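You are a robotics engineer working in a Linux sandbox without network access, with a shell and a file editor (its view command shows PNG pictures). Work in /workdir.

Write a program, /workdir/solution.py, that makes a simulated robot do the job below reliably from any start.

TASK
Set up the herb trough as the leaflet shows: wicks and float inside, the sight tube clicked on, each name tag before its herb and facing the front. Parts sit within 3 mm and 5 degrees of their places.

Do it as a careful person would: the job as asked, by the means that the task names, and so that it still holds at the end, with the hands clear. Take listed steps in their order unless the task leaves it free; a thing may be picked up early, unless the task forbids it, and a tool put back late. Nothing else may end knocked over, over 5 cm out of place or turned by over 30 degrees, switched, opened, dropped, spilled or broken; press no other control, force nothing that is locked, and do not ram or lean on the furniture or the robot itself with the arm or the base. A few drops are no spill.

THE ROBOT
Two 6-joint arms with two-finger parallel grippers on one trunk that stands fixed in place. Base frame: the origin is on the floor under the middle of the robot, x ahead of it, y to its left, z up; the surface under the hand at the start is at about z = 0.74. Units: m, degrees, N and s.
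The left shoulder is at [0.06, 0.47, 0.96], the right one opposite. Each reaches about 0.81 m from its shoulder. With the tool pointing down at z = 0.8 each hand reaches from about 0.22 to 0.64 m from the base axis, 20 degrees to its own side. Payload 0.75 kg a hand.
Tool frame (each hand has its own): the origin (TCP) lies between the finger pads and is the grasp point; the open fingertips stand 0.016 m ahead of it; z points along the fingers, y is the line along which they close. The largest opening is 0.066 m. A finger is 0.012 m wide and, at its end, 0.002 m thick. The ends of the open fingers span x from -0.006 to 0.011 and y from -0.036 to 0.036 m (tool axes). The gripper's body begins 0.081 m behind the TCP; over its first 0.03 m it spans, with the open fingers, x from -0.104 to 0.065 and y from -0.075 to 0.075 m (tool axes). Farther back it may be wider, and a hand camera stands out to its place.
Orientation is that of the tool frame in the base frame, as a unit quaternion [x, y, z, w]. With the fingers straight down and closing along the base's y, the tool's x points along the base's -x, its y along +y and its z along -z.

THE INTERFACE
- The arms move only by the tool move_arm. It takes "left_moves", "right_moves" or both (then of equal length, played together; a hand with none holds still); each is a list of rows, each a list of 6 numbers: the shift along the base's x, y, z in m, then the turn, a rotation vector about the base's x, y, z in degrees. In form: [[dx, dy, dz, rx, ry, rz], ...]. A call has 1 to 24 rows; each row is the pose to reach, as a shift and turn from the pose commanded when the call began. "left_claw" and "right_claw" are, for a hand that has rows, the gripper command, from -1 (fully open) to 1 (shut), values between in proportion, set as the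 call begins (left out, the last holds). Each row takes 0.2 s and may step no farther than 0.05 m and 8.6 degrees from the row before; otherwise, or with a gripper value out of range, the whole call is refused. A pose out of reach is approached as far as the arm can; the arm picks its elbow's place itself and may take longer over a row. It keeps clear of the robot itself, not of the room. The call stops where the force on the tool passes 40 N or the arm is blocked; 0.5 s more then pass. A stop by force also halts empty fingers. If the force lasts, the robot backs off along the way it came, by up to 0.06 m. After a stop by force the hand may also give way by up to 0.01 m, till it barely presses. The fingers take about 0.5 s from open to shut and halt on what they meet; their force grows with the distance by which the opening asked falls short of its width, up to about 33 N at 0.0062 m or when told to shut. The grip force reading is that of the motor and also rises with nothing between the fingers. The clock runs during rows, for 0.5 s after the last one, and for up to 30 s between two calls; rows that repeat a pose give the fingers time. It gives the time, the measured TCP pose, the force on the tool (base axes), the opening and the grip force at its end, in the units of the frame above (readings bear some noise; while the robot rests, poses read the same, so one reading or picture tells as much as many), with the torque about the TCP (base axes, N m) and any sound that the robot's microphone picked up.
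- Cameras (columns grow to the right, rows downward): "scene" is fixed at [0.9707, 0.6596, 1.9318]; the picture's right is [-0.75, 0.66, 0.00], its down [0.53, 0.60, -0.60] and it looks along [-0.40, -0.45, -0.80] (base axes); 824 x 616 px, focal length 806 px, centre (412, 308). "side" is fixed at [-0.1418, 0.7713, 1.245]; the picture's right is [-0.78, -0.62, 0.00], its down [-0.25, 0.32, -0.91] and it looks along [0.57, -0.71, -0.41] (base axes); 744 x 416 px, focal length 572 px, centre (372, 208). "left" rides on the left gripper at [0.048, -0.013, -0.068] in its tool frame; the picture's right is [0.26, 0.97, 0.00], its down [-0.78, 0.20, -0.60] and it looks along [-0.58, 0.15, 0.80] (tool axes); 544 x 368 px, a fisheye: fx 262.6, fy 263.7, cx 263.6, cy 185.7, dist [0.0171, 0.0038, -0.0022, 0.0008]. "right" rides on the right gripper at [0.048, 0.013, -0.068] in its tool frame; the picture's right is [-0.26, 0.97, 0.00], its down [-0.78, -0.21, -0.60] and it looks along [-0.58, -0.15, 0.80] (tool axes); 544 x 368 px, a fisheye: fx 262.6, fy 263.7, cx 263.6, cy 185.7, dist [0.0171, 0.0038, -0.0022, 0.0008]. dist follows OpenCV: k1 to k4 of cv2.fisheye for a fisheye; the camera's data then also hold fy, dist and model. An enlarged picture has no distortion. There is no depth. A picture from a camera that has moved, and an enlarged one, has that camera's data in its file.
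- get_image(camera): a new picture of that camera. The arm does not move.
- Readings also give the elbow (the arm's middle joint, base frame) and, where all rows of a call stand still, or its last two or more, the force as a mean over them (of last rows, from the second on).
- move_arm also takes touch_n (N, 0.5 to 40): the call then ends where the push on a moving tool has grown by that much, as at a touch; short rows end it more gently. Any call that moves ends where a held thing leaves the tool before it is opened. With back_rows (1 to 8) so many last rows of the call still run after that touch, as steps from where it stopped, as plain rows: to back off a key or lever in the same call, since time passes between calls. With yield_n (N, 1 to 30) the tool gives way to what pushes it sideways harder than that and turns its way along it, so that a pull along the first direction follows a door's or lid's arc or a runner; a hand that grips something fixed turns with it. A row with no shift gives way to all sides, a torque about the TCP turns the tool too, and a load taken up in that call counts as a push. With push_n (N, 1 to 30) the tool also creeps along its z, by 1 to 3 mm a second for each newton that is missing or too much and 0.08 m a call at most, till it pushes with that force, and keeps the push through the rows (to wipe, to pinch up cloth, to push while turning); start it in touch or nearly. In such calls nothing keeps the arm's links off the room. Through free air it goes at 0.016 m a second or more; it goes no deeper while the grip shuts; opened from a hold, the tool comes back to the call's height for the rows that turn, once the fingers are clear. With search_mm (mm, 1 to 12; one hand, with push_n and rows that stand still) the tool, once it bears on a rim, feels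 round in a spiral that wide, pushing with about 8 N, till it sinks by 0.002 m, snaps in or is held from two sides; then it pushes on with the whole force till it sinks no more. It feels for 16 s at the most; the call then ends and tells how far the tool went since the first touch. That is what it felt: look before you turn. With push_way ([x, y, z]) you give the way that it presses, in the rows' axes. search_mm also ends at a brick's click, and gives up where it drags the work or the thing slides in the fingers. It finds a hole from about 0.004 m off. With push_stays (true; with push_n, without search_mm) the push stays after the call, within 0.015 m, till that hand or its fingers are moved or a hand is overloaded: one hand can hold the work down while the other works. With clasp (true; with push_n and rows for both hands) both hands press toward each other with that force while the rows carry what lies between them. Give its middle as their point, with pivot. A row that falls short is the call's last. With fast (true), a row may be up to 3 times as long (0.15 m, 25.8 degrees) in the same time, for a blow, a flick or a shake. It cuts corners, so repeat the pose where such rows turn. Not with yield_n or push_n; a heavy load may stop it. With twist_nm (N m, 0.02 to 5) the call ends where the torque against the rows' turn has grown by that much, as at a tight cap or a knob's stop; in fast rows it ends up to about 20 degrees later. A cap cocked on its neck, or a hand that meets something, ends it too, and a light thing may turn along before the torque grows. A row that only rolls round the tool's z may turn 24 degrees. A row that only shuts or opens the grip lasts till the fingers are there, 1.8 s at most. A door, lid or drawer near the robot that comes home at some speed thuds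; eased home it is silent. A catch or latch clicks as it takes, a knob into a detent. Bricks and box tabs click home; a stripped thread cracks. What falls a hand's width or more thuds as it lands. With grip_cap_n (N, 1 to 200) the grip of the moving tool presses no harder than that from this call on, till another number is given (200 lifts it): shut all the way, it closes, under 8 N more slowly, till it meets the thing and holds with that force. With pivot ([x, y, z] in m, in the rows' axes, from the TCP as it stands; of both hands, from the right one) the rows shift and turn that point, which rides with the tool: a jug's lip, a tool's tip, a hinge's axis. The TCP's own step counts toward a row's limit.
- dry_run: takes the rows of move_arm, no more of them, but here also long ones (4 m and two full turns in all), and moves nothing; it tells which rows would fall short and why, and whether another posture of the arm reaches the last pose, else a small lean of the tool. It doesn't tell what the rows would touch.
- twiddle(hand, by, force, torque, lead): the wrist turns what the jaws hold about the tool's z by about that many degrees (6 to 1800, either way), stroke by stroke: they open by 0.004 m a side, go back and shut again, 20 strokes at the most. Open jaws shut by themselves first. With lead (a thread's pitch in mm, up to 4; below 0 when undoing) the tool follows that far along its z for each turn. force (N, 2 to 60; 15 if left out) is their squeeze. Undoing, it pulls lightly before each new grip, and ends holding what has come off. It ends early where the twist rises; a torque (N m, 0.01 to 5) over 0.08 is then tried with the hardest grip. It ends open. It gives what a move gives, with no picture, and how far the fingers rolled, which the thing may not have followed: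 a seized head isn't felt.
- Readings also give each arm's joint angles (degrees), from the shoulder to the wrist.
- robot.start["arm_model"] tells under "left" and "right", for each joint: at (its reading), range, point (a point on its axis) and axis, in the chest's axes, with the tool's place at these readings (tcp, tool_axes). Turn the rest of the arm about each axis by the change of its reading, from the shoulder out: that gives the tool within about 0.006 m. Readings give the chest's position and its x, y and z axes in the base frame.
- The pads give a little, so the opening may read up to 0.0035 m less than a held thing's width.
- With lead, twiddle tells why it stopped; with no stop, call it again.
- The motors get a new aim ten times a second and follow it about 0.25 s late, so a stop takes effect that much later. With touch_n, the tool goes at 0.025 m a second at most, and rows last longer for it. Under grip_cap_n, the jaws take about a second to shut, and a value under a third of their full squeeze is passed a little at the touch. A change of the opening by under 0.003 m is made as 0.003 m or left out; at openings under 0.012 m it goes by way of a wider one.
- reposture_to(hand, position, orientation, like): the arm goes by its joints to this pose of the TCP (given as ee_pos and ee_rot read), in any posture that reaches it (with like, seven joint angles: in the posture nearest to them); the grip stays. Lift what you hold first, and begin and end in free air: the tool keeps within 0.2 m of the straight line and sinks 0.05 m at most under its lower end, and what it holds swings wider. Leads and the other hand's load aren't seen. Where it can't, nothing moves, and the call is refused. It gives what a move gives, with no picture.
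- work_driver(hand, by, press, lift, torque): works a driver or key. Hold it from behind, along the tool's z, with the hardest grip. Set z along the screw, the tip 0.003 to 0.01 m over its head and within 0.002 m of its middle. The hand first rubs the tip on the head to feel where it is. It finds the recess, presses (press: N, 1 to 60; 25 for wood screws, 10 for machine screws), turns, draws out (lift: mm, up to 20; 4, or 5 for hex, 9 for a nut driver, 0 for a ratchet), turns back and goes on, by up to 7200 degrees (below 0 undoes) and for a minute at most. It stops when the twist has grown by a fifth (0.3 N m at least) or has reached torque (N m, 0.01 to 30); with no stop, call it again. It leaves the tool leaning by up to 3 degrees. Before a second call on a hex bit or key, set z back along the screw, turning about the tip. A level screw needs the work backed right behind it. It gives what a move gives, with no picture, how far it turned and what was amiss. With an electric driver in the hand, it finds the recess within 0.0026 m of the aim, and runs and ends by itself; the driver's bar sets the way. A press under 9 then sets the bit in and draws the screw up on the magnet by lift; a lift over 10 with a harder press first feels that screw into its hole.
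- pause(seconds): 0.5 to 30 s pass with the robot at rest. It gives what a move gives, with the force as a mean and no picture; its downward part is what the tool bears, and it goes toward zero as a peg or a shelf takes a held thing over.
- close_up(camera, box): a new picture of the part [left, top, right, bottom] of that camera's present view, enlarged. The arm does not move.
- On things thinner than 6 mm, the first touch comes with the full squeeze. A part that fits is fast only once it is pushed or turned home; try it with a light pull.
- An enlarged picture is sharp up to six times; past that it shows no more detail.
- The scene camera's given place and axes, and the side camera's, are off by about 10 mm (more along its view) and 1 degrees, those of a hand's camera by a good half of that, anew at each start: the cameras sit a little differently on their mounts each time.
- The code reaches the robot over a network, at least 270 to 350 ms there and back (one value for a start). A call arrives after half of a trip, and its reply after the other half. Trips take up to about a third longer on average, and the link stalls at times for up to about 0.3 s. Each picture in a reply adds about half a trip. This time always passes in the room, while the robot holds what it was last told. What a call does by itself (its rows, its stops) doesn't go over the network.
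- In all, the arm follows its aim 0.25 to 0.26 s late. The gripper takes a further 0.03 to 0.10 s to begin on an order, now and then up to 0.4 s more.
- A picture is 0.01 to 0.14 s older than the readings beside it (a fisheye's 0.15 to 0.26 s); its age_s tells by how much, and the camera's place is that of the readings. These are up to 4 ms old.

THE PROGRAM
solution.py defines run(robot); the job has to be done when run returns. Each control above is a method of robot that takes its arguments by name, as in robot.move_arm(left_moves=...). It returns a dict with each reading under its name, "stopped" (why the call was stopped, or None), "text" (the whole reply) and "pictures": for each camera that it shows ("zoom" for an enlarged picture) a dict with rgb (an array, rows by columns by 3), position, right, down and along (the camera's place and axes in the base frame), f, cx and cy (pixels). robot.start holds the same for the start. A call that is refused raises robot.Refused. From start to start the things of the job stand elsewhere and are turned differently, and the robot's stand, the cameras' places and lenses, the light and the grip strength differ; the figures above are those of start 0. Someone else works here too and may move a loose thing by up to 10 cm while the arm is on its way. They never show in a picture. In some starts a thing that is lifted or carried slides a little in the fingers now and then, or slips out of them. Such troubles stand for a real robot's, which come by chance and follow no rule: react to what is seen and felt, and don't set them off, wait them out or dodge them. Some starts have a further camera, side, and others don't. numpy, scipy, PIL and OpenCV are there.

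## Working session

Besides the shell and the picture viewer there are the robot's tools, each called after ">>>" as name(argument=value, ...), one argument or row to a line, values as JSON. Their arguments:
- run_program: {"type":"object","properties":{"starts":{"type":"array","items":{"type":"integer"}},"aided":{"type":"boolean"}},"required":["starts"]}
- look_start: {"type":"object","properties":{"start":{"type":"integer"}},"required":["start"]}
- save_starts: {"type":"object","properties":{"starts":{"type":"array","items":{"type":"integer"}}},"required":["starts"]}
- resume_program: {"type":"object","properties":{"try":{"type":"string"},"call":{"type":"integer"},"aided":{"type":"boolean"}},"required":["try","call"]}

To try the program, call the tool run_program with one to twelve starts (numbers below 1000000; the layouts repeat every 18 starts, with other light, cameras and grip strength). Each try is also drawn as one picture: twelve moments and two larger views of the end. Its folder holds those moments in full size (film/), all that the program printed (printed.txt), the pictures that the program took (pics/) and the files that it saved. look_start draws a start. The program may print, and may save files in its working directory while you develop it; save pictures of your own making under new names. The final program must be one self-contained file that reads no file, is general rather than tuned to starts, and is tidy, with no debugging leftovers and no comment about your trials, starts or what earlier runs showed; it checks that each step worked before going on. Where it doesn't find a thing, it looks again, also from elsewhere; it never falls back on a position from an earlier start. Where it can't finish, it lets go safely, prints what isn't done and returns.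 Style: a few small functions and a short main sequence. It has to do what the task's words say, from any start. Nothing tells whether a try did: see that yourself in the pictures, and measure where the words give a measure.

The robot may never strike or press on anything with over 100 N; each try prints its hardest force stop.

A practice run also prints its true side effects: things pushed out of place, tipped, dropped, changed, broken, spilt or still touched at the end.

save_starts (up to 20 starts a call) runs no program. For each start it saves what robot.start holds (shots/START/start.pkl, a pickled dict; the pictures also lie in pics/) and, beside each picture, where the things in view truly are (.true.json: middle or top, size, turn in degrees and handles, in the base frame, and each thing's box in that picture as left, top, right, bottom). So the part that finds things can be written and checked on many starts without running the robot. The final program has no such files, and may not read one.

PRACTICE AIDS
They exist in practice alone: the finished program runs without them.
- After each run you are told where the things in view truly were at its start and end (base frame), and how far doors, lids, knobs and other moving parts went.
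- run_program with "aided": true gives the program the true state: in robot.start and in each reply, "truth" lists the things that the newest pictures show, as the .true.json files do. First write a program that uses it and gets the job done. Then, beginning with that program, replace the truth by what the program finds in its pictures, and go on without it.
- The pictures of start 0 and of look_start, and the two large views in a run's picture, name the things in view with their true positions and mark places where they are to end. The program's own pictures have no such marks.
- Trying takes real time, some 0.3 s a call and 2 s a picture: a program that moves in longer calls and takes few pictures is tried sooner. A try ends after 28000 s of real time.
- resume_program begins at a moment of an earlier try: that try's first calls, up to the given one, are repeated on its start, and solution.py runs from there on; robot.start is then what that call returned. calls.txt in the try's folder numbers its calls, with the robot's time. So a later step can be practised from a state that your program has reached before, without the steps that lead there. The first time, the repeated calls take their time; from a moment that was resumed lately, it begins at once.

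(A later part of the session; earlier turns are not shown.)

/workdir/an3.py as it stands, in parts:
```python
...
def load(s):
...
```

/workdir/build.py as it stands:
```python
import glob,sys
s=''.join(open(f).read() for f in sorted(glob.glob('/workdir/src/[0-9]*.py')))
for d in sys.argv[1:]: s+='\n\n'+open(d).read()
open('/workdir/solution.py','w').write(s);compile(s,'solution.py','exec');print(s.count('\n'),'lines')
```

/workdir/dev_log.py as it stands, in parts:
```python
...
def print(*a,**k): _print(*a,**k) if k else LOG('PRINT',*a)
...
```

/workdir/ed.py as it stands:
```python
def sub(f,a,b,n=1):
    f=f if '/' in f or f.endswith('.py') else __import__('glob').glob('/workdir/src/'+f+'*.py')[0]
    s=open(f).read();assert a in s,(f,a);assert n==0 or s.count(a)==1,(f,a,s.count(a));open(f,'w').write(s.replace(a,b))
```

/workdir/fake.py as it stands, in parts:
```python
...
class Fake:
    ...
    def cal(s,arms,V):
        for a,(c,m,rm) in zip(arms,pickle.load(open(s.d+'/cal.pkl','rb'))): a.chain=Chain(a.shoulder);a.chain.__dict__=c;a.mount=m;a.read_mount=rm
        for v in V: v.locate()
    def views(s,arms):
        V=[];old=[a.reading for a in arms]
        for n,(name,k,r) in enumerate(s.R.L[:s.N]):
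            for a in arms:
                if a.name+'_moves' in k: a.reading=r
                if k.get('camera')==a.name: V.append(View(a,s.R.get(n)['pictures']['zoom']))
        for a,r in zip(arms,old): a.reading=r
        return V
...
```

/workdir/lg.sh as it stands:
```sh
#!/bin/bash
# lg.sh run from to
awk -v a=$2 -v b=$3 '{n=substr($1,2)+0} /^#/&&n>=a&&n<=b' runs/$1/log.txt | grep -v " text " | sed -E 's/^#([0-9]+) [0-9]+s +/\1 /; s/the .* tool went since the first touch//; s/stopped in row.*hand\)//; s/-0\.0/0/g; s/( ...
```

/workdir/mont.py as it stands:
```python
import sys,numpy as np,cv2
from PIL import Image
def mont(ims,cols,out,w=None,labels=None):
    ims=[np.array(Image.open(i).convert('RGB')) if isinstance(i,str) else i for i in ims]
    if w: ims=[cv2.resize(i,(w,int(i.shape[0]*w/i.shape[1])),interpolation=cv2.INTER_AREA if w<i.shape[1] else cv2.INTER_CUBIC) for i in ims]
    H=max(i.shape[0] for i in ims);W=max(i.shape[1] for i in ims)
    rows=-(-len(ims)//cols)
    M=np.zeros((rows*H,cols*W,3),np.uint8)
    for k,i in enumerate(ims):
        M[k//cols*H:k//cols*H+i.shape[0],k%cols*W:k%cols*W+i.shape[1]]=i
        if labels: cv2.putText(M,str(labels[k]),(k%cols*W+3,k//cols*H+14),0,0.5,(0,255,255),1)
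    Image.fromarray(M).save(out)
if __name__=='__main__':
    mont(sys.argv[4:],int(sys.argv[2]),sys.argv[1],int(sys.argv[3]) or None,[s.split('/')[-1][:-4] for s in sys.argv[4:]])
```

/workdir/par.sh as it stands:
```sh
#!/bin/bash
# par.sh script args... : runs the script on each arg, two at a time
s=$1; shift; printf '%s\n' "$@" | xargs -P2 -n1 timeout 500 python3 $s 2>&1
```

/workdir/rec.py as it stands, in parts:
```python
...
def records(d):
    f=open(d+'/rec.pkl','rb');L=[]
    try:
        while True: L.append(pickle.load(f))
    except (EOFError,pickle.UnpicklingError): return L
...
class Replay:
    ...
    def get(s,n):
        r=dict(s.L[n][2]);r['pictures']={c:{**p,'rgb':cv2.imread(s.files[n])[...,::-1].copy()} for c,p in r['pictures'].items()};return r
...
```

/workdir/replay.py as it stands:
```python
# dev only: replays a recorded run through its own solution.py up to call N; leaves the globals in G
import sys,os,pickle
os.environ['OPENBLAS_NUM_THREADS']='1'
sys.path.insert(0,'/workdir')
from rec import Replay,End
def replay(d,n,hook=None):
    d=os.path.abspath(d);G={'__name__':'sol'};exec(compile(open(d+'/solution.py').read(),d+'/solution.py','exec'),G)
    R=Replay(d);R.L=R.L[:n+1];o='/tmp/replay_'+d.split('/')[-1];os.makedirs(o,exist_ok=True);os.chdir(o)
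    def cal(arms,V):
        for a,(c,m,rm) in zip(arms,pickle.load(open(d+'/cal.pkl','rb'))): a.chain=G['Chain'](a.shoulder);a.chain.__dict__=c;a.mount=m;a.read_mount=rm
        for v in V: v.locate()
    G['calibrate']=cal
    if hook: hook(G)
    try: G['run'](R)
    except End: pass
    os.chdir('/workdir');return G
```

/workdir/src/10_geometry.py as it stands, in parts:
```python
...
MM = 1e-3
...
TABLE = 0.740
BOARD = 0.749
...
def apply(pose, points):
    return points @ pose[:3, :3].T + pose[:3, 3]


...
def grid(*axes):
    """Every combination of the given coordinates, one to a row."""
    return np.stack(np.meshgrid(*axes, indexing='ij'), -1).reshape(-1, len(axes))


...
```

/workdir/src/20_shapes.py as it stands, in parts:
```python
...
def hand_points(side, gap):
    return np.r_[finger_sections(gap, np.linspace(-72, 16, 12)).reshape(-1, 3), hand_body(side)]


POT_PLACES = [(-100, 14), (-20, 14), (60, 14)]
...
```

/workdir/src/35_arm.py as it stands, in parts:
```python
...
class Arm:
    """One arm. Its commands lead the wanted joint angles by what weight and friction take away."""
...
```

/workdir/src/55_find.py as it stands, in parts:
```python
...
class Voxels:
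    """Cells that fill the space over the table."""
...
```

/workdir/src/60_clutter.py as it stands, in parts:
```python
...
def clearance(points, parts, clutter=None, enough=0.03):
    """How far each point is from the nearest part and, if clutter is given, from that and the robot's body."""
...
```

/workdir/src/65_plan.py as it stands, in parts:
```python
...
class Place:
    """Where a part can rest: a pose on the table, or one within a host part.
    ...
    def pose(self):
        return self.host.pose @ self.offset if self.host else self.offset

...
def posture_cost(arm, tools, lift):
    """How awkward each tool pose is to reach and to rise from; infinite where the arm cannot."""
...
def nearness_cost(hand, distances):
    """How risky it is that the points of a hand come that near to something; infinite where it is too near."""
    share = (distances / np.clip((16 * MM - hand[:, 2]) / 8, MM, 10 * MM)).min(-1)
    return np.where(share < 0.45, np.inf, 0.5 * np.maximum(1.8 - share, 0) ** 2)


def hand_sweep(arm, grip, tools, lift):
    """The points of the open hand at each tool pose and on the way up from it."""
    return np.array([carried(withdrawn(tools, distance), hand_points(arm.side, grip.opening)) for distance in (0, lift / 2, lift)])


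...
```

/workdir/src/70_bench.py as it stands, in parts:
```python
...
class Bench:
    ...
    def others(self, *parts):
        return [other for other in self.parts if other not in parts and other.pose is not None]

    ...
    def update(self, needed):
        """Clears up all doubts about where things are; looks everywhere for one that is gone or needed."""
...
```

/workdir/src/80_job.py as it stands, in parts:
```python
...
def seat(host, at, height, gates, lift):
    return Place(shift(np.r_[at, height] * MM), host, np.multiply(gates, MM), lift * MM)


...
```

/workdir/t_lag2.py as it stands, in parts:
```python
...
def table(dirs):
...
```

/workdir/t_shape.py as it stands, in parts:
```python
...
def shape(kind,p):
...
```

```bash
cd /workdir; grep -n "PRINT\|room\|plan" runs/016_start46/log.txt | head -30 | cut -c1-170; echo; grep -n "PRINT\|room\|plan" runs/016_start48/log.txt | head -30 | cut -c1-170
```

```text
20:#75 178s plan wick 1.3 r w12 l20/e48>l20/e62 [0.507, -0.065, 0.746] cpu 43
35:#106 231s plan wick 1.2 l w12 l19/e73>l20/e52 [0.505, 0.014, 0.746] cpu 43
50:#129 272s plan wick inf cpu 45
51:#129 272s room [inf, inf, inf, inf] 0 []
52:#129 272s PRINT Trying again: the wick is out of reach.
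57:#148 321s plan wick inf cpu 49
58:#148 321s room [inf, inf, inf, inf] 0 []
59:#148 321s PRINT Trying again: the wick is out of reach.
67:#174 400s plan wick inf cpu 56
68:#174 400s room [inf, 4.0, 3.8, 5.4] 0.045 []
69:#174 400s plan trough 1.1 r w11 l-10/e50>l-10/e64 [0.448, -0.007, 0.741] cpu 60
78:#203 480s plan wick 2.8 l w12 l36/e49>l35/e131 [0.312, 0.528, 0.74] l w12 l0/e140>l0/e58 [0.462, 0.09, 0.746] cpu 67
89:#227 521s plan wick 1.0 l w12 l0/e139>l0/e58 [0.462, 0.09, 0.746] cpu 68
106:#255 570s plan float 2.0 l w4 l0/e74>l0/e63 [0.306, -0.006, 0.74] r w4 l0/e68>l0/e64 [0.474, -0.13, 0.746] cpu 69
117:#277 610s plan float 1.0 r w4 l0/e69>l0/e64 [0.474, -0.13, 0.746] cpu 70
141:#309 675s plan deck 1.8 l w31 l20/e98>l20/e63 [0.451, -0.013, 0.798] cpu 71
158:#342 743s plan sight tube 2.0 l w22 l4/e54>l4/e68 [0.306, -0.006, 0.74] r w22 l0/e69>l0/e63 [0.468, -0.127, 0.813] cpu 73
169:#365 777s plan sight tube 1.0 r w22 l0/e69>l0/e63 [0.468, -0.127, 0.813] cpu 73
186:#388 821s plan basil pot 1.6 r w58 l34/e89>l35/e50 [0.459, 0.09, 0.777] cpu 74
201:#421 870s plan chives pot 1.1 r w58 l19/e100>l19/e55 [0.459, 0.011, 0.776] cpu 76
216:#456 927s plan sage pot 1.0 r w58 l4/e138>l4/e55 [0.458, -0.069, 0.776] cpu 77
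231:#489 981s plan basil tag 3.1 r w44 l14/e84>l15/e50 [0.405, 0.012, 0.799] l w44 l10/e55>l10/e80 [0.406, 0.092, 0.799] cpu 79
247:#512 1018s plan basil tag 1.5 l w44 l10/e56>l10/e80 [0.406, 0.092, 0.798] cpu 80
264:#538 1058s plan chives tag 1.6 r w44 l14/e108>l15/e51 [0.405, 0.011, 0.799] cpu 81
281:#560 1094s plan sage tag 1.5 r w44 l5/e121>l5/e71 [0.404, -0.068, 0.798] cpu 82
311:#590 1149s PRINT The herb trough is set up.

24:#80 183s plan wick 1.1 r w12 l14/e74>l15/e51 [0.545, -0.083, 0.746] cpu 38
39:#104 221s plan wick 2.9 l w12 l29/e88>l30/e45 [0.554, -0.004, 0.746] cpu 40
56:#132 272s plan wick 1.9 l w12 l25/e70>l25/e53 [0.566, 0.073, 0.745] cpu 41
71:#153 308s plan float 2.1 l w4 l0/e65>l0/e75 [0.342, 0.048, 0.74] r w4 l10/e54>l9/e57 [0.548, -0.144, 0.749] cpu 42
82:#176 343s plan float 1.1 r w4 l9/e53>l9/e57 [0.548, -0.144, 0.749] cpu 42
116:#222 453s plan deck 2.0 l w31 l35/e99>l35/e51 [0.541, -0.024, 0.799] cpu 44
121:#233 476s PRINT Trying again: the deck slipped from the fingers.
189:#499 1078s PRINT Given up: the deck was not found. Not in place: deck, basil pot, chives pot, sage pot, basil tag, chives tag, sage tag, sight tube
```

```bash
cd /workdir; cat t_why.py; cat > t_why2.py <<'E'
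import sys,pickle
from replay import *
G=replay(sys.argv[1],int(sys.argv[2]));globals().update({k:v for k,v in G.items() if k[0]!='_' and k!='print'});b=G['_D']['b']
for p in b.parts: print(p.name,None if p.pose is None else p.pose[:3,3].round(3),None if p.pose is None else p.pose[2,:3].round(3))
wicks = sorted(b.wicks, key=lambda wick: np.inf if wick.pose is None else wick.pose[0, 3] + (not wick.upright))
sockets = [seat(b.trough, at, 5, [11], 80) for at in reversed(POT_PLACES)]
def costs(part,place,others,clutter):
    out=[]
    for arm in b.arms:
        best=[np.inf]*3
        for grip in part.grips:
            T=place.pose@part.symmetries@grip.tool;c=posture_cost(arm,T,place.lift);u=np.isfinite(c)
            best[0]=min(best[0],c.min())
            if u.any():
                pts=hand_sweep(arm,grip,T[u],place.lift);h=hand_points(arm.side,grip.opening)
                best[1]=min(best[1],(c[u]+nearness_cost(h,clearance(pts,others,None,.02).min(0))).min())
                best[2]=min(best[2],(c[u]+nearness_cost(h,clearance(pts,others,clutter,.02).min(0))).min())
        out.append(np.round(best,1))
    return out
for w in wicks: print('wick',w.pose[:3,3].round(3),costs(w,Place(w.pose),b.others(w),b.clutter))
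for s in sockets: print('socket',s.pose[:3,3].round(3),costs(wicks[0],s,b.others(wicks[0]),b.clutter))
H=(b.clutter.distances<0).sum(2);im=cv2.applyColorMap(np.clip(H*10,0,255).astype(np.uint8),cv2.COLORMAP_JET)[::-1,::-1];im=cv2.resize(im,None,fx=4,fy=4,interpolation=cv2.INTER_NEAREST)
for p in b.others():
    for q in apply(p.pose,p.skin):
        i,j=(q[:2]-Voxels.ORIGIN[:2])/.006;cv2.circle(im,(int((H.shape[1]-.5-j)*4),int((H.shape[0]-.5-i)*4)),1,(255,255,255),-1)
cv2.imwrite('/tmp/cl.png',im)
E
python3 t_why2.py runs/016_start36 111
```

```text
from t_hard import *
s,name=sys.argv[1].split(':');s=int(s);arms,V,P,C=setup(s)
p=[p for p in P if p.name.startswith(name) and not p.upright][0];O=[o for o in P if o is not p];print(s,p.name,p.pose[:3,3],p.pose[:3,2])
G=list(p.grips)
if isinstance(p,Pot): A=[*range(-145,-80,5),*range(85,150,5)];G=grips((0,0,24),50,A)+grips((0,0,46),58,A)
L=[];floor=apply(p.pose,p.skin)[:,2].min();print('floor',floor)
for a in arms:
  for g in G:
    T=p.pose@p.symmetries@g.tool;c=posture_cost(a,T,.03);H=hand_points(a.side,g.opening);w=np.clip((16*MM-H[:,2])/8,MM,10*MM)
    own=min(pc.distance(apply(g.tool,hand_body(a.side))).min() for pc in p.solids)
    for t,cc in zip(T,c):
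        if np.isfinite(cc):
            pts=apply(t,H);d={'floor':pts[:,2]-floor,'clut':C.distance(pts),'body':body_distance(pts)}
            for o in O:
                if norm(o.pose[:3,3]-t[:3,3])<.3: d[o.name]=np.min([pc.distance(apply(inv(o.pose),pts)) for pc in o.solids],0)
            d={k:round(float((v-.45*w).min()/MM),1) for k,v in d.items()};d['own']=round(own/MM-4)
            L.append((sum(min(v,0) for k,v in d.items() if k!='trough')+.1*min(0,d.get('trough',0)),a.name[0],int(g.width/MM),'lean%d'%(np.arccos(-t[2,2])/DEG),'ytilt%d'%(np.arcsin(t[2,1])/DEG),'gl%d'%(np.arccos(-g.tool[2,2])/DEG),'c%.1f'%cc,{k:v for k,v in d.items() if v<0}))
L.sort(key=lambda l:-l[0]);print(len(L));[print('  ',*l[1:]) for l in L[:7]]
trough [ 0.492 -0.009  0.751] [-0.012  0.002  1.   ]
deck [0.451 0.355 0.768] [-0.001  0.007  1.   ]
basil pot [ 0.49  -0.381  0.754] [0.005 0.02  1.   ]
chives pot [ 0.31  -0.473  0.742] [-0.007  0.025  1.   ]
sage pot [ 0.402 -0.266  0.756] [0.    0.018 1.   ]
basil tag [ 0.562 -0.259  0.756] [-0.003  0.001  1.   ]
chives tag [ 0.457 -0.26   0.756] [-0.001  0.003  1.   ]
sage tag [ 0.352 -0.262  0.758] [-0.014  0.011  1.   ]
float [0.505 0.214 0.761] [0.001 0.003 1.   ]
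sight tube [0.571 0.226 0.761] [-0.002 -0.003  1.   ]
wick [0.551 0.483 0.751] [-0.001  0.001  1.   ]
wick [ 0.378 -0.032  0.751] [0.001 0.003 1.   ]
wick [0.552 0.179 0.761] [ 0.002 -0.008  1.   ]
wick [ 0.378 -0.032  0.751] [array([0., 0., 0.]), array([0., 0., 0.])]
wick [0.551 0.483 0.751] [array([0., 0., 0.]), array([inf, inf, inf])]
wick [0.552 0.179 0.761] [array([0., 0., 0.]), array([inf, inf, inf])]
socket [ 0.51  -0.068  0.755] [array([0.2, 0.7, inf]), array([ 0.,  0., inf])]
socket [0.505 0.012 0.756] [array([0.1, 0.2, inf]), array([0.1, 0.3, inf])]
socket [0.499 0.092 0.757] [array([0. , 0.1, inf]), array([0.3, inf, inf])]
```

View /tmp/cl.png

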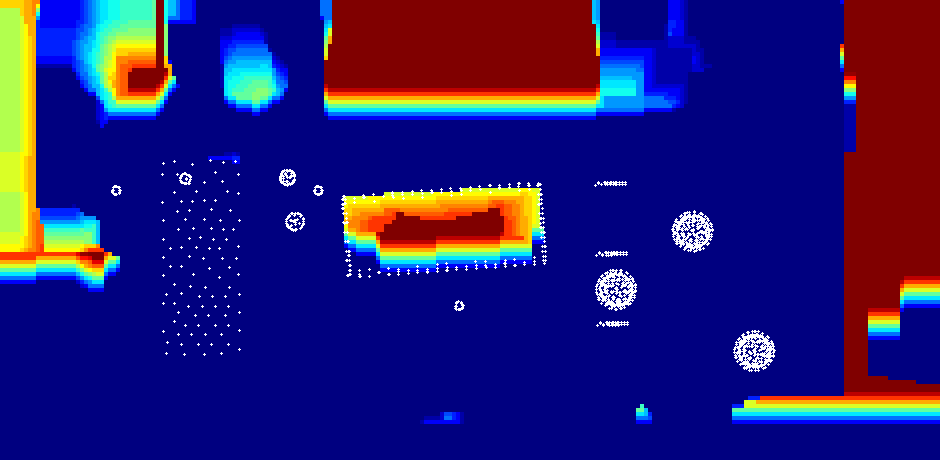

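```bash
cd /workdir; cat > t_lev.py <<'E'
import sys,pickle,os
from fake import *
d=os.path.abspath(sys.argv[1]);F=Fake(d);arms=[Arm(F,n) for n in('left','right')];V=F.views(arms)
lv=G['levels_of'];out=[];rec=[]
def levels(points,spread):
    ob=lv(points,spread);sure=spread<2*MM;out.append('n%d sure%d board%.2f'%(len(ob),sure.sum(),ob[sure].mean()));rec.append((points,spread));return ob
G['levels_of']=levels
G['calibrate'](arms,V);pickle.dump(rec,open('/tmp/lev_%s.pkl'%d.split('start')[-1],'wb'))
print(sys.argv[1],*out,sep=' | ')
E
./par.sh t_lev.py runs/016_start* runs/015_start*
```

```text
runs/016_start36 | n6237 sure5353 board0.74 | n6237 sure5353 board0.74
runs/016_start40 | n7382 sure6738 board0.18 | n7382 sure6738 board0.18
runs/016_start42 | n6632 sure5970 board0.21 | n6632 sure5970 board0.21
runs/016_start43 | n5838 sure5232 board0.15 | n5838 sure5232 board0.15
runs/016_start44 | n5538 sure4965 board0.13 | n5538 sure4965 board0.13
runs/016_start45 | n7897 sure7191 board0.16 | n7897 sure7191 board0.16
runs/016_start46 | n3411 sure3061 board0.16 | n3411 sure3061 board0.15
runs/016_start48 | n6425 sure5889 board0.23 | n6425 sure5889 board0.23
runs/016_start50 | n5525 sure4838 board0.20 | n5525 sure4838 board0.20
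runs/016_start51 | n4267 sure3802 board0.12 | n4267 sure3802 board0.12
runs/016_start52 | n6949 sure6316 board0.23 | n6949 sure6316 board0.23
runs/016_start53 | n6055 sure5509 board0.22 | n6055 sure5509 board0.23
runs/015_start19 | n6500 sure5823 board0.22 | n6500 sure5823 board0.22
runs/015_start20 | n7137 sure6505 board0.15 | n7137 sure6505 board0.15
runs/015_start21 | n4692 sure4134 board0.10 | n4692 sure4134 board0.10
runs/015_start23 | n6236 sure5661 board0.21 | n6236 sure5661 board0.21
runs/015_start24 | n5340 sure4835 board0.23 | n5340 sure4835 board0.23
runs/015_start27 | n6222 sure5653 board0.11 | n6222 sure5653 board0.12
runs/015_start28 | n4173 sure3640 board0.32 | n4173 sure3640 board0.31
runs/015_start29 | n4318 sure3818 board0.15 | n4318 sure3818 board0.15
runs/015_start31 | n6566 sure5852 board0.31 | n6566 sure5852 board0.31
runs/015_start32 | n4955 sure4454 board0.10 | n4955 sure4454 board0.10
runs/015_start33 | n5557 sure4951 board0.19 | n5557 sure4951 board0.19
runs/015_start35 | n7234 sure6605 board0.22 | n7234 sure6605 board0.22
```

```bash
cd /workdir; cat > t_lev2.py <<'E'
import glob,pickle
from fake import *
for f in sorted(glob.glob('/tmp/lev_*.pkl')):
    points,spread=pickle.load(open(f,'rb'))[0]
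    basis = np.c_[points[:, :2] - points[:, :2].mean(0), np.ones(len(points))]
    sure = np.flatnonzero(spread < 2 * MM);sure = sure[::1 + len(sure) // 500]
    planes = grid(np.arange(-30, 31, 6), np.arange(-18, 19, 3), np.arange(-12, 13)) * MM
    h = points[sure, 2] - planes @ basis[sure].T
    m = np.minimum(np.minimum(abs(h - TABLE), abs(h - BOARD)), 3 * MM).mean(1)/MM
    fr=(h>(TABLE+BOARD)/2).mean(1)
    a=np.where(fr<.5,m,9).argmin();b=np.where(fr>.5,m,9).argmin()
    print(f[9:11],'median %.1f'%((np.median(points[sure,2])-TABLE)/MM),'table',(planes[a]/MM).round(),'%.2f %.2f'%(m[a],fr[a]),'board',(planes[b]/MM).round(),'%.2f %.2f'%(m[b],fr[b]))
E
python3 t_lev2.py
```

```text
Traceback (most recent call last):
  File "/workdir/t_lev2.py", line 12, in <module>
    print(f[9:11],'median %.1f'%((np.median(points[sure,2])-TABLE)/MM),'table',(planes[a]/MM).round(),'%.2f %.2f'%(m[a],fr[a]),'board',(planes[b]/MM).round(),'%.2f %.2f'%(m[b],fr[b]))
    ~~~~~^^^^^^^^^^^^^^^^^^^^^^^^^^^^^^^^^^^^^^^^^^^^^^^^^^^^^^^^^^^^^^^^^^^^^^^^^^^^^^^^^^^^^^^^^^^^^^^^^^^^^^^^^^^^^^^^^^^^^^^^^^^^^^^^^^^^^^^^^^^^^^^^^^^^^^^^^^^^^^^^^^^^^^^^^^^^^^
  File "/workdir/solution.py", line 1722, in print
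    def print(*a,**k): _print(*a,**k) if k else LOG('PRINT',*a)
                                                ~~~^^^^^^^^^^^^
  File "/workdir/solution.py", line 1701, in LOG
    def LOG(*a): print('#%d %.0fs'%(_D['r'].n,_D['r'].t),*a,file=_D['f'],flush=True)
                                    ~~^^^^^
KeyError: 'r'
```

```bash
cd /workdir; sed -i 's/^from fake import \*/from fake import *\nfrom builtins import print/' t_lev2.py; python3 t_lev2.py
```

```text
19 median 2.8 table [6. 3. 2.] 0.96 0.22 board [ 6.  3. -7.] 1.37 1.00
20 median 2.6 table [6. 0. 2.] 1.20 0.14 board [ 6.  3. -7.] 1.43 1.00
21 median 3.0 table [6. 0. 3.] 1.16 0.09 board [ 6.  0. -6.] 1.30 0.99
23 median 2.2 table [0. 0. 2.] 1.11 0.21 board [ 6.  0. -7.] 1.48 0.99
24 median 2.3 table [0. 0. 2.] 1.06 0.24 board [ 0.  0. -7.] 1.49 0.99
27 median 3.0 table [0. 0. 3.] 1.15 0.11 board [ 0.  0. -6.] 1.29 0.99
28 median 2.1 table [ 0. -3.  1.] 1.19 0.33 board [-18. -12.  -1.] 1.70 0.50
29 median 3.2 table [6. 0. 3.] 1.13 0.16 board [ 6.  0. -6.] 1.41 0.99
31 median 2.5 table [0. 3. 1.] 1.06 0.33 board [-12.  -3.  -1.] 1.68 0.53
32 median 3.1 table [6. 0. 3.] 0.99 0.10 board [ 6.  0. -6.] 1.13 0.99
33 median 3.1 table [6. 3. 3.] 1.12 0.19 board [ 6.  3. -7.] 1.47 1.00
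35 median 3.2 table [6. 3. 3.] 1.13 0.23 board [ 6.  0. -6.] 1.54 0.99
36 median 3.1 table [-6.  0.  2.] 1.53 0.23 board [ 0. -9. -3.] 1.46 0.74
40 median 2.8 table [6. 0. 2.] 1.03 0.17 board [ 6.  0. -7.] 1.36 0.99
42 median 2.5 table [0. 3. 2.] 1.01 0.21 board [ 0.  3. -7.] 1.40 1.00
43 median 3.3 table [6. 0. 3.] 1.02 0.15 board [ 6.  0. -6.] 1.27 1.00
44 median 3.6 table [6. 3. 3.] 1.09 0.13 board [ 6.  3. -6.] 1.32 1.00
45 median 2.2 table [0. 3. 2.] 0.93 0.16 board [ 0.  3. -7.] 1.24 1.00
46 median 2.5 table [0. 0. 2.] 1.29 0.16 board [ 0.  0. -7.] 1.52 0.99
48 median 2.6 table [0. 3. 2.] 1.02 0.23 board [ 0.  3. -7.] 1.49 1.00
50 median 3.0 table [0. 0. 3.] 1.11 0.20 board [ 0.  0. -6.] 1.50 0.99
51 median 3.2 table [6. 3. 3.] 1.17 0.13 board [ 6.  3. -6.] 1.36 0.99
52 median 2.7 table [6. 0. 2.] 1.02 0.24 board [ 6.  0. -7.] 1.49 1.00
53 median 3.1 table [6. 3. 3.] 1.26 0.22 board [ 0.  0. -6.] 1.62 0.99
```

```bash
cd /workdir; cat ed.py; python3 - <<'E'
from ed import sub
sub('40','''    """Tells for each point, of a cloud that may be tilted a little, whether it lies on the table or a board."""''','''    """Tells for each point, of a cloud that may be tilted a little, whether it lies on a board; most lie on the table."""''')
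sub('40','''np.minimum(abs(heights - TABLE), abs(heights - BOARD)), 3 * MM)''','''np.minimum(abs(heights - TABLE), abs(heights - BOARD) + 2 * MM), 4 * MM)''')
sub('40','''for doubt in (2 * MM, 0.3 * MM):''','''for doubt in (4 * MM, MM, 0.3 * MM):''')
E
python3 build.py dev_log.py
cat > t_lev.py <<'E'
import sys,pickle,os
from fake import *
from builtins import print
d=os.path.abspath(sys.argv[1]);F=Fake(d);arms=[Arm(F,n) for n in('left','right')];V=F.views(arms)
lv=G['levels_of'];out=[]
def levels(points,spread):
    ob=lv(points,spread);sure=spread<2*MM;out.append('board%.2f mad%.2f'%(ob[sure].mean(),np.median(abs(points[:,2]-TABLE-ob*.009)[sure])/MM));return ob
G['levels_of']=levels
t=time.process_time();G['calibrate'](arms,V);t=time.process_time()-t
new=np.array([v.tool for v in V]);F.cal(arms,V);old=np.array([v.tool for v in V])
print(sys.argv[1][5:],*out,'change',((new-old)[:,:3,3].mean(0)/MM).round(1),(abs(new-old)[:,:3,3].max()/MM).round(1),'cpu %.0f'%t,sep=' | ')
E
./par.sh t_lev.py runs/016_start* runs/015_start{28,31,21,32}
```

```text
def sub(f,a,b,n=1):
    f=f if '/' in f or f.endswith('.py') else __import__('glob').glob('/workdir/src/'+f+'*.py')[0]
    s=open(f).read();assert a in s,(f,a);assert n==0 or s.count(a)==1,(f,a,s.count(a));open(f,'w').write(s.replace(a,b))
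1727 lines
016_start36 | board0.23 mad2.22 | board0.21 mad0.80 | board0.21 mad0.65 | change | [ 0.9  0.4 -8. ] | 10.9 | cpu 21
016_start40 | board0.18 mad2.32 | board0.18 mad0.68 | board0.18 mad0.65 | change | [-0. -0. -0.] | 0.0 | cpu 22
016_start43 | board0.15 mad2.81 | board0.16 mad0.78 | board0.16 mad0.76 | change | [0. 0. 0.] | 0.0 | cpu 23
016_start42 | board0.21 mad2.00 | board0.21 mad0.67 | board0.21 mad0.66 | change | [0. 0. 0.] | 0.0 | cpu 25
016_start44 | board0.13 mad3.22 | board0.13 mad0.73 | board0.13 mad0.72 | change | [ 0.  0. -0.] | 0.0 | cpu 23
016_start45 | board0.16 mad1.94 | board0.17 mad0.58 | board0.16 mad0.56 | change | [-0. -0.  0.] | 0.0 | cpu 24
016_start46 | board0.16 mad2.13 | board0.16 mad0.90 | board0.15 mad0.85 | change | [ 0.  0. -0.] | 0.0 | cpu 23
016_start48 | board0.23 mad1.94 | board0.23 mad0.72 | board0.23 mad0.72 | change | [-0.  0.  0.] | 0.0 | cpu 23
016_start50 | board0.20 mad2.42 | board0.20 mad0.76 | board0.20 mad0.72 | change | [-0.  0.  0.] | 0.0 | cpu 23
016_start51 | board0.12 mad2.86 | board0.12 mad0.87 | board0.12 mad0.85 | change | [ 0.  0. -0.] | 0.0 | cpu 23
016_start52 | board0.23 mad2.08 | board0.23 mad0.65 | board0.23 mad0.64 | change | [ 0. -0. -0.] | 0.0 | cpu 22
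016_start53 | board0.22 mad2.46 | board0.23 mad0.83 | board0.23 mad0.81 | change | [-0.  0. -0.] | 0.0 | cpu 25
015_start28 | board0.32 mad1.53 | board0.31 mad0.81 | board0.31 mad0.79 | change | [ 0. -0. -0.] | 0.1 | cpu 20
015_start31 | board0.31 mad1.18 | board0.31 mad0.70 | board0.31 mad0.67 | change | [-0.  0. -0.] | 0.0 | cpu 25
015_start21 | board0.10 mad2.75 | board0.11 mad0.89 | board0.10 mad0.87 | change | [ 0. -0.  0.] | 0.0 | cpu 24
015_start32 | board0.10 mad2.82 | board0.10 mad0.68 | board0.10 mad0.67 | change | [-0. -0.  0.] | 0.0 | cpu 19
```

```bash
cd /workdir; ./lg.sh 016_start48 215 300; cat tr.py; python3 tr.py runs/016_start48 222 240 deck trough
```

```text
215 confirm trough 1 .84 (.5 -.1 0|.0 .0 -.4)
215 confirm float 1 .85 (-.2 -.6 .0|.3 .2 .1)
215 holds float (.8 .1 .0|-.2 .3 .1)
215 holds float (.8 .1 .0|-.2 .3 .1)
222 confirm trough 3 .73 (.1 .4 -.5|.6 .2 .3)
222 confirm wick 3 .98 (-.2 0 0|-.2 .6 -.2)
222 holds wick (-.8 .3 .4|-.6 -.3 -.2)
222 confirm wick 3 .98 (.0 .3 .2|-.3 .5 1.2)
222 holds wick (0 .1 .6|-.4 -.2 1.5)
222 confirm wick 3 .97 (-.4 .2 1.0|-.8 -1.1 .7)
222 holds wick (-.1 -.1 1.5|1.1 -.7 .7)
222 confirm float 3 .87 (-.5 .7 -.1|.8 .3 -.3)
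222 holds float (.7 -.2 0|-.7 1.0 -.2)
222 plan deck 2.0 l w31 l35/e99>l35/e51 [0.541, 024, .799]
225 confirm deck 1 .99 (.5 .1 .2|-.2 0 .1)
229 at (.0 1.0 -.7|0 -.1 -.1) [1. . 2.]
230 grip gap 30.2 30.6
232 hold deck 1 .85 (.8 .5 7.8|-.1 -17.6 .2)
233 PRINT Trying again: the deck slipped from the fingers.
243 confirm trough 3 .00 (.0 .0 .0|.0 .0 .0)
243 confirm trough 3 .00 (.0 .0 .0|.0 .0 .0)
243 find trough .69 ([0.515, 05, .778], '')
250 confirm trough 3 .76 (.2 .1 -.1|-.2 -.3 -.1)
250 confirm trough 3 .77 (.1 0 -.1|0 -.1 0)
257 confirm trough 3 .79 (.1 -.2 .1|.0 .1 -.1)
257 confirm deck 3 .00 (.0 .0 .0|.0 .0 .0)
257 find deck .50 None
import sys
from rec import records
L=records(sys.argv[1]);last={}
for n in range(int(sys.argv[2]),min(len(L),int(sys.argv[3]))):
    for name in sys.argv[4:]:
        t=[(x['centre'],x.get('yaw'),x.get('tilt')) for x in L[n][2].get('truth') or [] if x['name'].endswith(name)]
        if t and t!=last.get(name): print(n,name,*t);last[name]=t
222 deck ([0.499, 0.36, 0.768], -2.0, 0)
222 trough ([0.541, -0.019, 0.777], -96.0, 0)
230 deck ([0.498, 0.361, 0.768], -2.0, 0)
231 deck ([0.498, 0.362, 0.788], -2.0, 18)
233 deck ([0.612, 0.144, 0.779], -48.0, 31)
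233 trough ([0.515, -0.045, 0.777], -91.0, 0)
```

View /workdir/runs/016_start48/film.png

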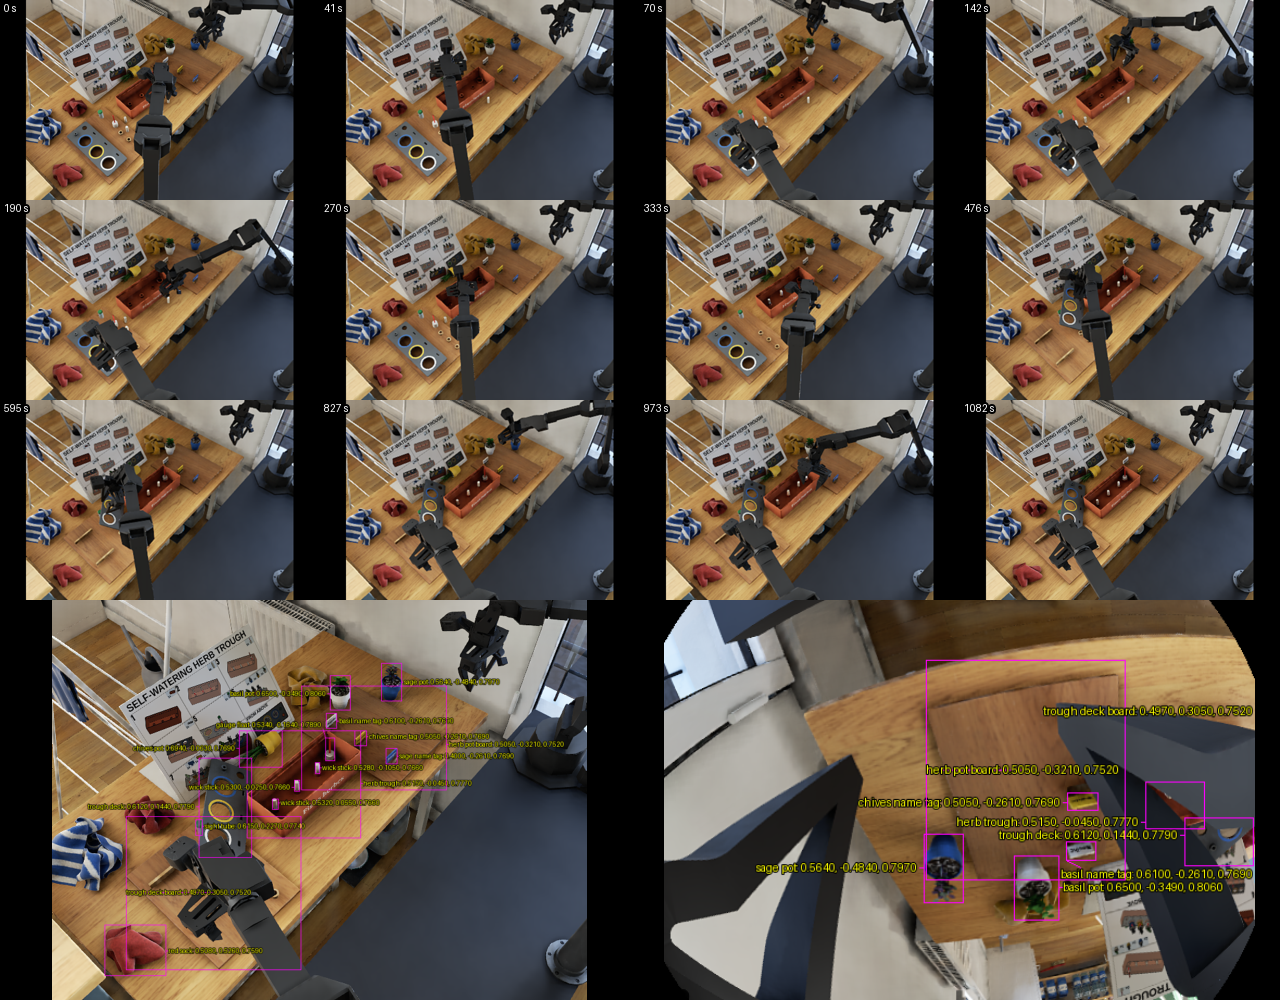

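```bash
cd /workdir; for d in runs/016_start*; do echo "== $d"; grep -A5 "plan deck" $d/log.txt | grep -v "confirm\|^--" | sed -E 's/^#([0-9]+) [0-9]+s +/\1 /; s/-0\.0/0/g; s/([ (|-])0\./\1./g; s/ cpu.*//' | cut -c1-90; done
```

```text
== runs/016_start36
== runs/016_start40
185 plan deck 2.1 l w31 l35/e98>l35/e49 [0.495, 06, .799]
191 at (-.6 .4 -.5|.2 -.2 .2) [-5.  3.  3.]
192 grip gap 29.9 33.1
194 hold deck 1 .82 (.6 .1 .2|-.5 .5 .0)
196 hold deck 1 .74 (.8 0 -1.3|.5 -.7 .3)
352 plan deck inf
354 text basil tag -1 5.79 .97
359 at (.3 -.2 .6|.1 .2 -.5) [ 1. -. -1.]
360 grip gap 42.8 33.2
362 hold basil tag 1 .93 (-.5 .2 -.1|0 .1 -.2)
== runs/016_start42
248 plan deck 1.6 l w31 l-15/e113>l-15/e52 [0.464, 025, .799]
253 at (.9 -.5 -.1|-.1 -.2 .0) [-1.  .  2.]
254 grip gap 29.8 32.8
256 hold deck 1 .99 (-.7 .1 -.2|.2 .0 .2)
258 hold deck 1 .98 (.6 -.1 1.7|.7 2.5 -.1)
== runs/016_start43
188 plan deck 2.0 l w31 l35/e80>l35/e52 [0.494, 052, .798]
197 at (2.1 -1.3 4.7|-.3 -.4 .1) [-8.  1. 13.]
198 grip gap 28.8 28.2
200 hold deck 1 .69 (8.6 1.9 3.6|-3.0 1.1 6.1)
201 PRINT Trying again: the deck slipped from the fingers.
233 plan deck 2.4 l w31 l-30/e83>l-30/e47 [0.494, 054, .799]
242 at (1.7 -1.2 4.0|-.4 -.4 .2) [-8.  2. 11.]
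243 grip gap 29.2 28.2
245 hold deck 1 .99 (2.3 .2 .8|-.4 -.2 -.3)
249 hold deck 1 .98 (-.8 -.2 .3|.5 -1.0 .3)
== runs/016_start44
190 plan deck 1.6 l w31 l20/e117>l20/e52 [0.444, 054, .798]
200 at (.3 -.3 -.4|-.2 .1 -.1) [ . -1. -.]
201 grip gap 29.5 20.8
203 hold deck 1 .94 (0 .1 -.6|0 .2 .0)
205 hold deck 1 .89 (.0 .0 .1|-.2 0 -.1)
== runs/016_start45
195 plan deck 2.0 l w31 l35/e96>l35/e53 [0.556, 002, .798]
203 at (.7 .0 -.5|-.1 -.3 .1) [-3.  2.  2.]
204 grip gap 30.4 25.7
206 hold deck 1 .88 (-.5 -.6 .7|0 -1.3 .3)
208 hold deck 1 .78 (.1 -.1 .2|-.1 .2 .2)
== runs/016_start46
309 plan deck 1.8 l w31 l20/e98>l20/e63 [0.451, 013, .798]
314 at (-.5 .4 -.8|.2 .2 .2) [2. . 2.]
315 grip gap 29.8 32.1
317 hold deck 1 .98 (-.1 -.1 .2|0 -.3 .1)
319 hold deck 1 .96 (.0 0 .1|-.1 -.2 -.1)
== runs/016_start48
222 plan deck 2.0 l w31 l35/e99>l35/e51 [0.541, 024, .799]
229 at (.0 1.0 -.7|0 -.1 -.1) [1. . 2.]
230 grip gap 30.2 30.6
232 hold deck 1 .85 (.8 .5 7.8|-.1 -17.6 .2)
233 PRINT Trying again: the deck slipped from the fingers.
== runs/016_start50
258 plan deck inf
258 room [inf, 4.1, 4.1] .03 []
258 plan trough 1.0 r w11 l0/e75>l0/e82 [0.448, -.105, .74]
267 at (-.4 .3 -.6|.1 .1 0) [ 5.  5. -3.]
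268 grip gap 10.7 33.0
287 plan deck 3.7 l w31 l45/e91>l45/e41 [0.448, -.107, .798]
287 room [3.7] 0 []
295 at (.3 .7 .5|-.2 .3 .2) [-1.  1. -1.]
296 grip gap 30.2 33.3
298 hold deck 1 .87 (-.7 -.4 .1|.4 -.1 0)
533 plan deck 1.0 r w31 l0/e70>l0/e68 [0.448, -.11, .798]
539 at (-.4 .9 .6|.2 0 .2) [2. 1. 4.]
540 grip gap 29.3 32.8
542 hold deck 1 .98 (-.1 .1 .3|-.1 1.1 -.1)
544 hold deck 1 .98 (.1 .0 0|0 .0 0)
== runs/016_start51
225 plan deck 1.5 l w31 l5/e131>l5/e54 [0.435, 009, .799]
230 at (-.3 .1 -.7|-.2 .2 .0) [1. . 3.]
231 grip gap 29.4 21.7
233 hold deck 1 .96 (-1.0 -.4 -.5|.3 .4 -.2)
235 hold deck 1 .96 (-.1 -.1 .2|-.1 -.3 -.1)
== runs/016_start52
221 plan deck 3.7 l w31 l45/e82>l45/e42 [0.553, 057, .798]
221 room [3.7, 3.0, 3.5, 5.2] 0 []
228 at (.8 -.7 .7|-.3 .1 .2) [ 2. -1. -2.]
229 grip gap 30.0 32.4
231 hold deck 1 .85 (-.1 -.4 .5|-.1 -1.0 -.1)
== runs/016_start53
257 plan deck 1.8 l w31 l30/e105>l30/e52 [0.537, 011, .798]
264 at (.5 .1 -.1|.0 -.2 -.1) [ 5. -2. -5.]
265 grip gap 29.7 33.1
267 hold deck 1 .95 (.7 -.5 -.3|-.3 .4 .0)
269 hold deck 1 .86 (.1 -.1 -.2|-.1 -.2 0)
```

```bash
cd /workdir; ls runs/016_start48/dbg | grep -i deck; python3 mont.py /tmp/m.png 2 1300 runs/016_start48/dbg/225_confirm_deck.jpg runs/016_start48/dbg/232_hold_deck.jpg; python3 - <<'E'
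from rec import records
for s in (48,43,50,44):
    L=records('runs/016_start%d'%s)
    for n,(name,k,r) in enumerate(L):
        if r.get('stopped') and 'left the tool' in r['stopped']: print(s,n,r['stopped'],[l for l in r['text'].split('\n') if 'heard' in l or 'row' in l],len(k.get('left_moves') or k.get('right_moves')))
E
```

```text
225_confirm_deck.jpg
232_hold_deck.jpg
257_confirm_deck.jpg
48 233 stopped in row 15 (left hand): the held thing left the tool; the commanded pose is now the measured one ['stopped in row 15 (left hand): the held thing left the tool; the commanded pose is now the measured one'] 21
43 201 stopped in row 3 (left hand): the held thing left the tool; the commanded pose is now the measured one ['stopped in row 3 (left hand): the held thing left the tool; the commanded pose is now the measured one'] 24
50 347 stopped in row 7 (left hand): the held thing left the tool; the commanded pose is now the measured one ['stopped in row 7 (left hand): the held thing left the tool; the commanded pose is now the measured one'] 7
44 340 stopped in row 7 (right hand): the held thing left the tool; the commanded pose is now the measured one ['stopped in row 7 (right hand): the held thing left the tool; the commanded pose is now the measured one'] 22
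```

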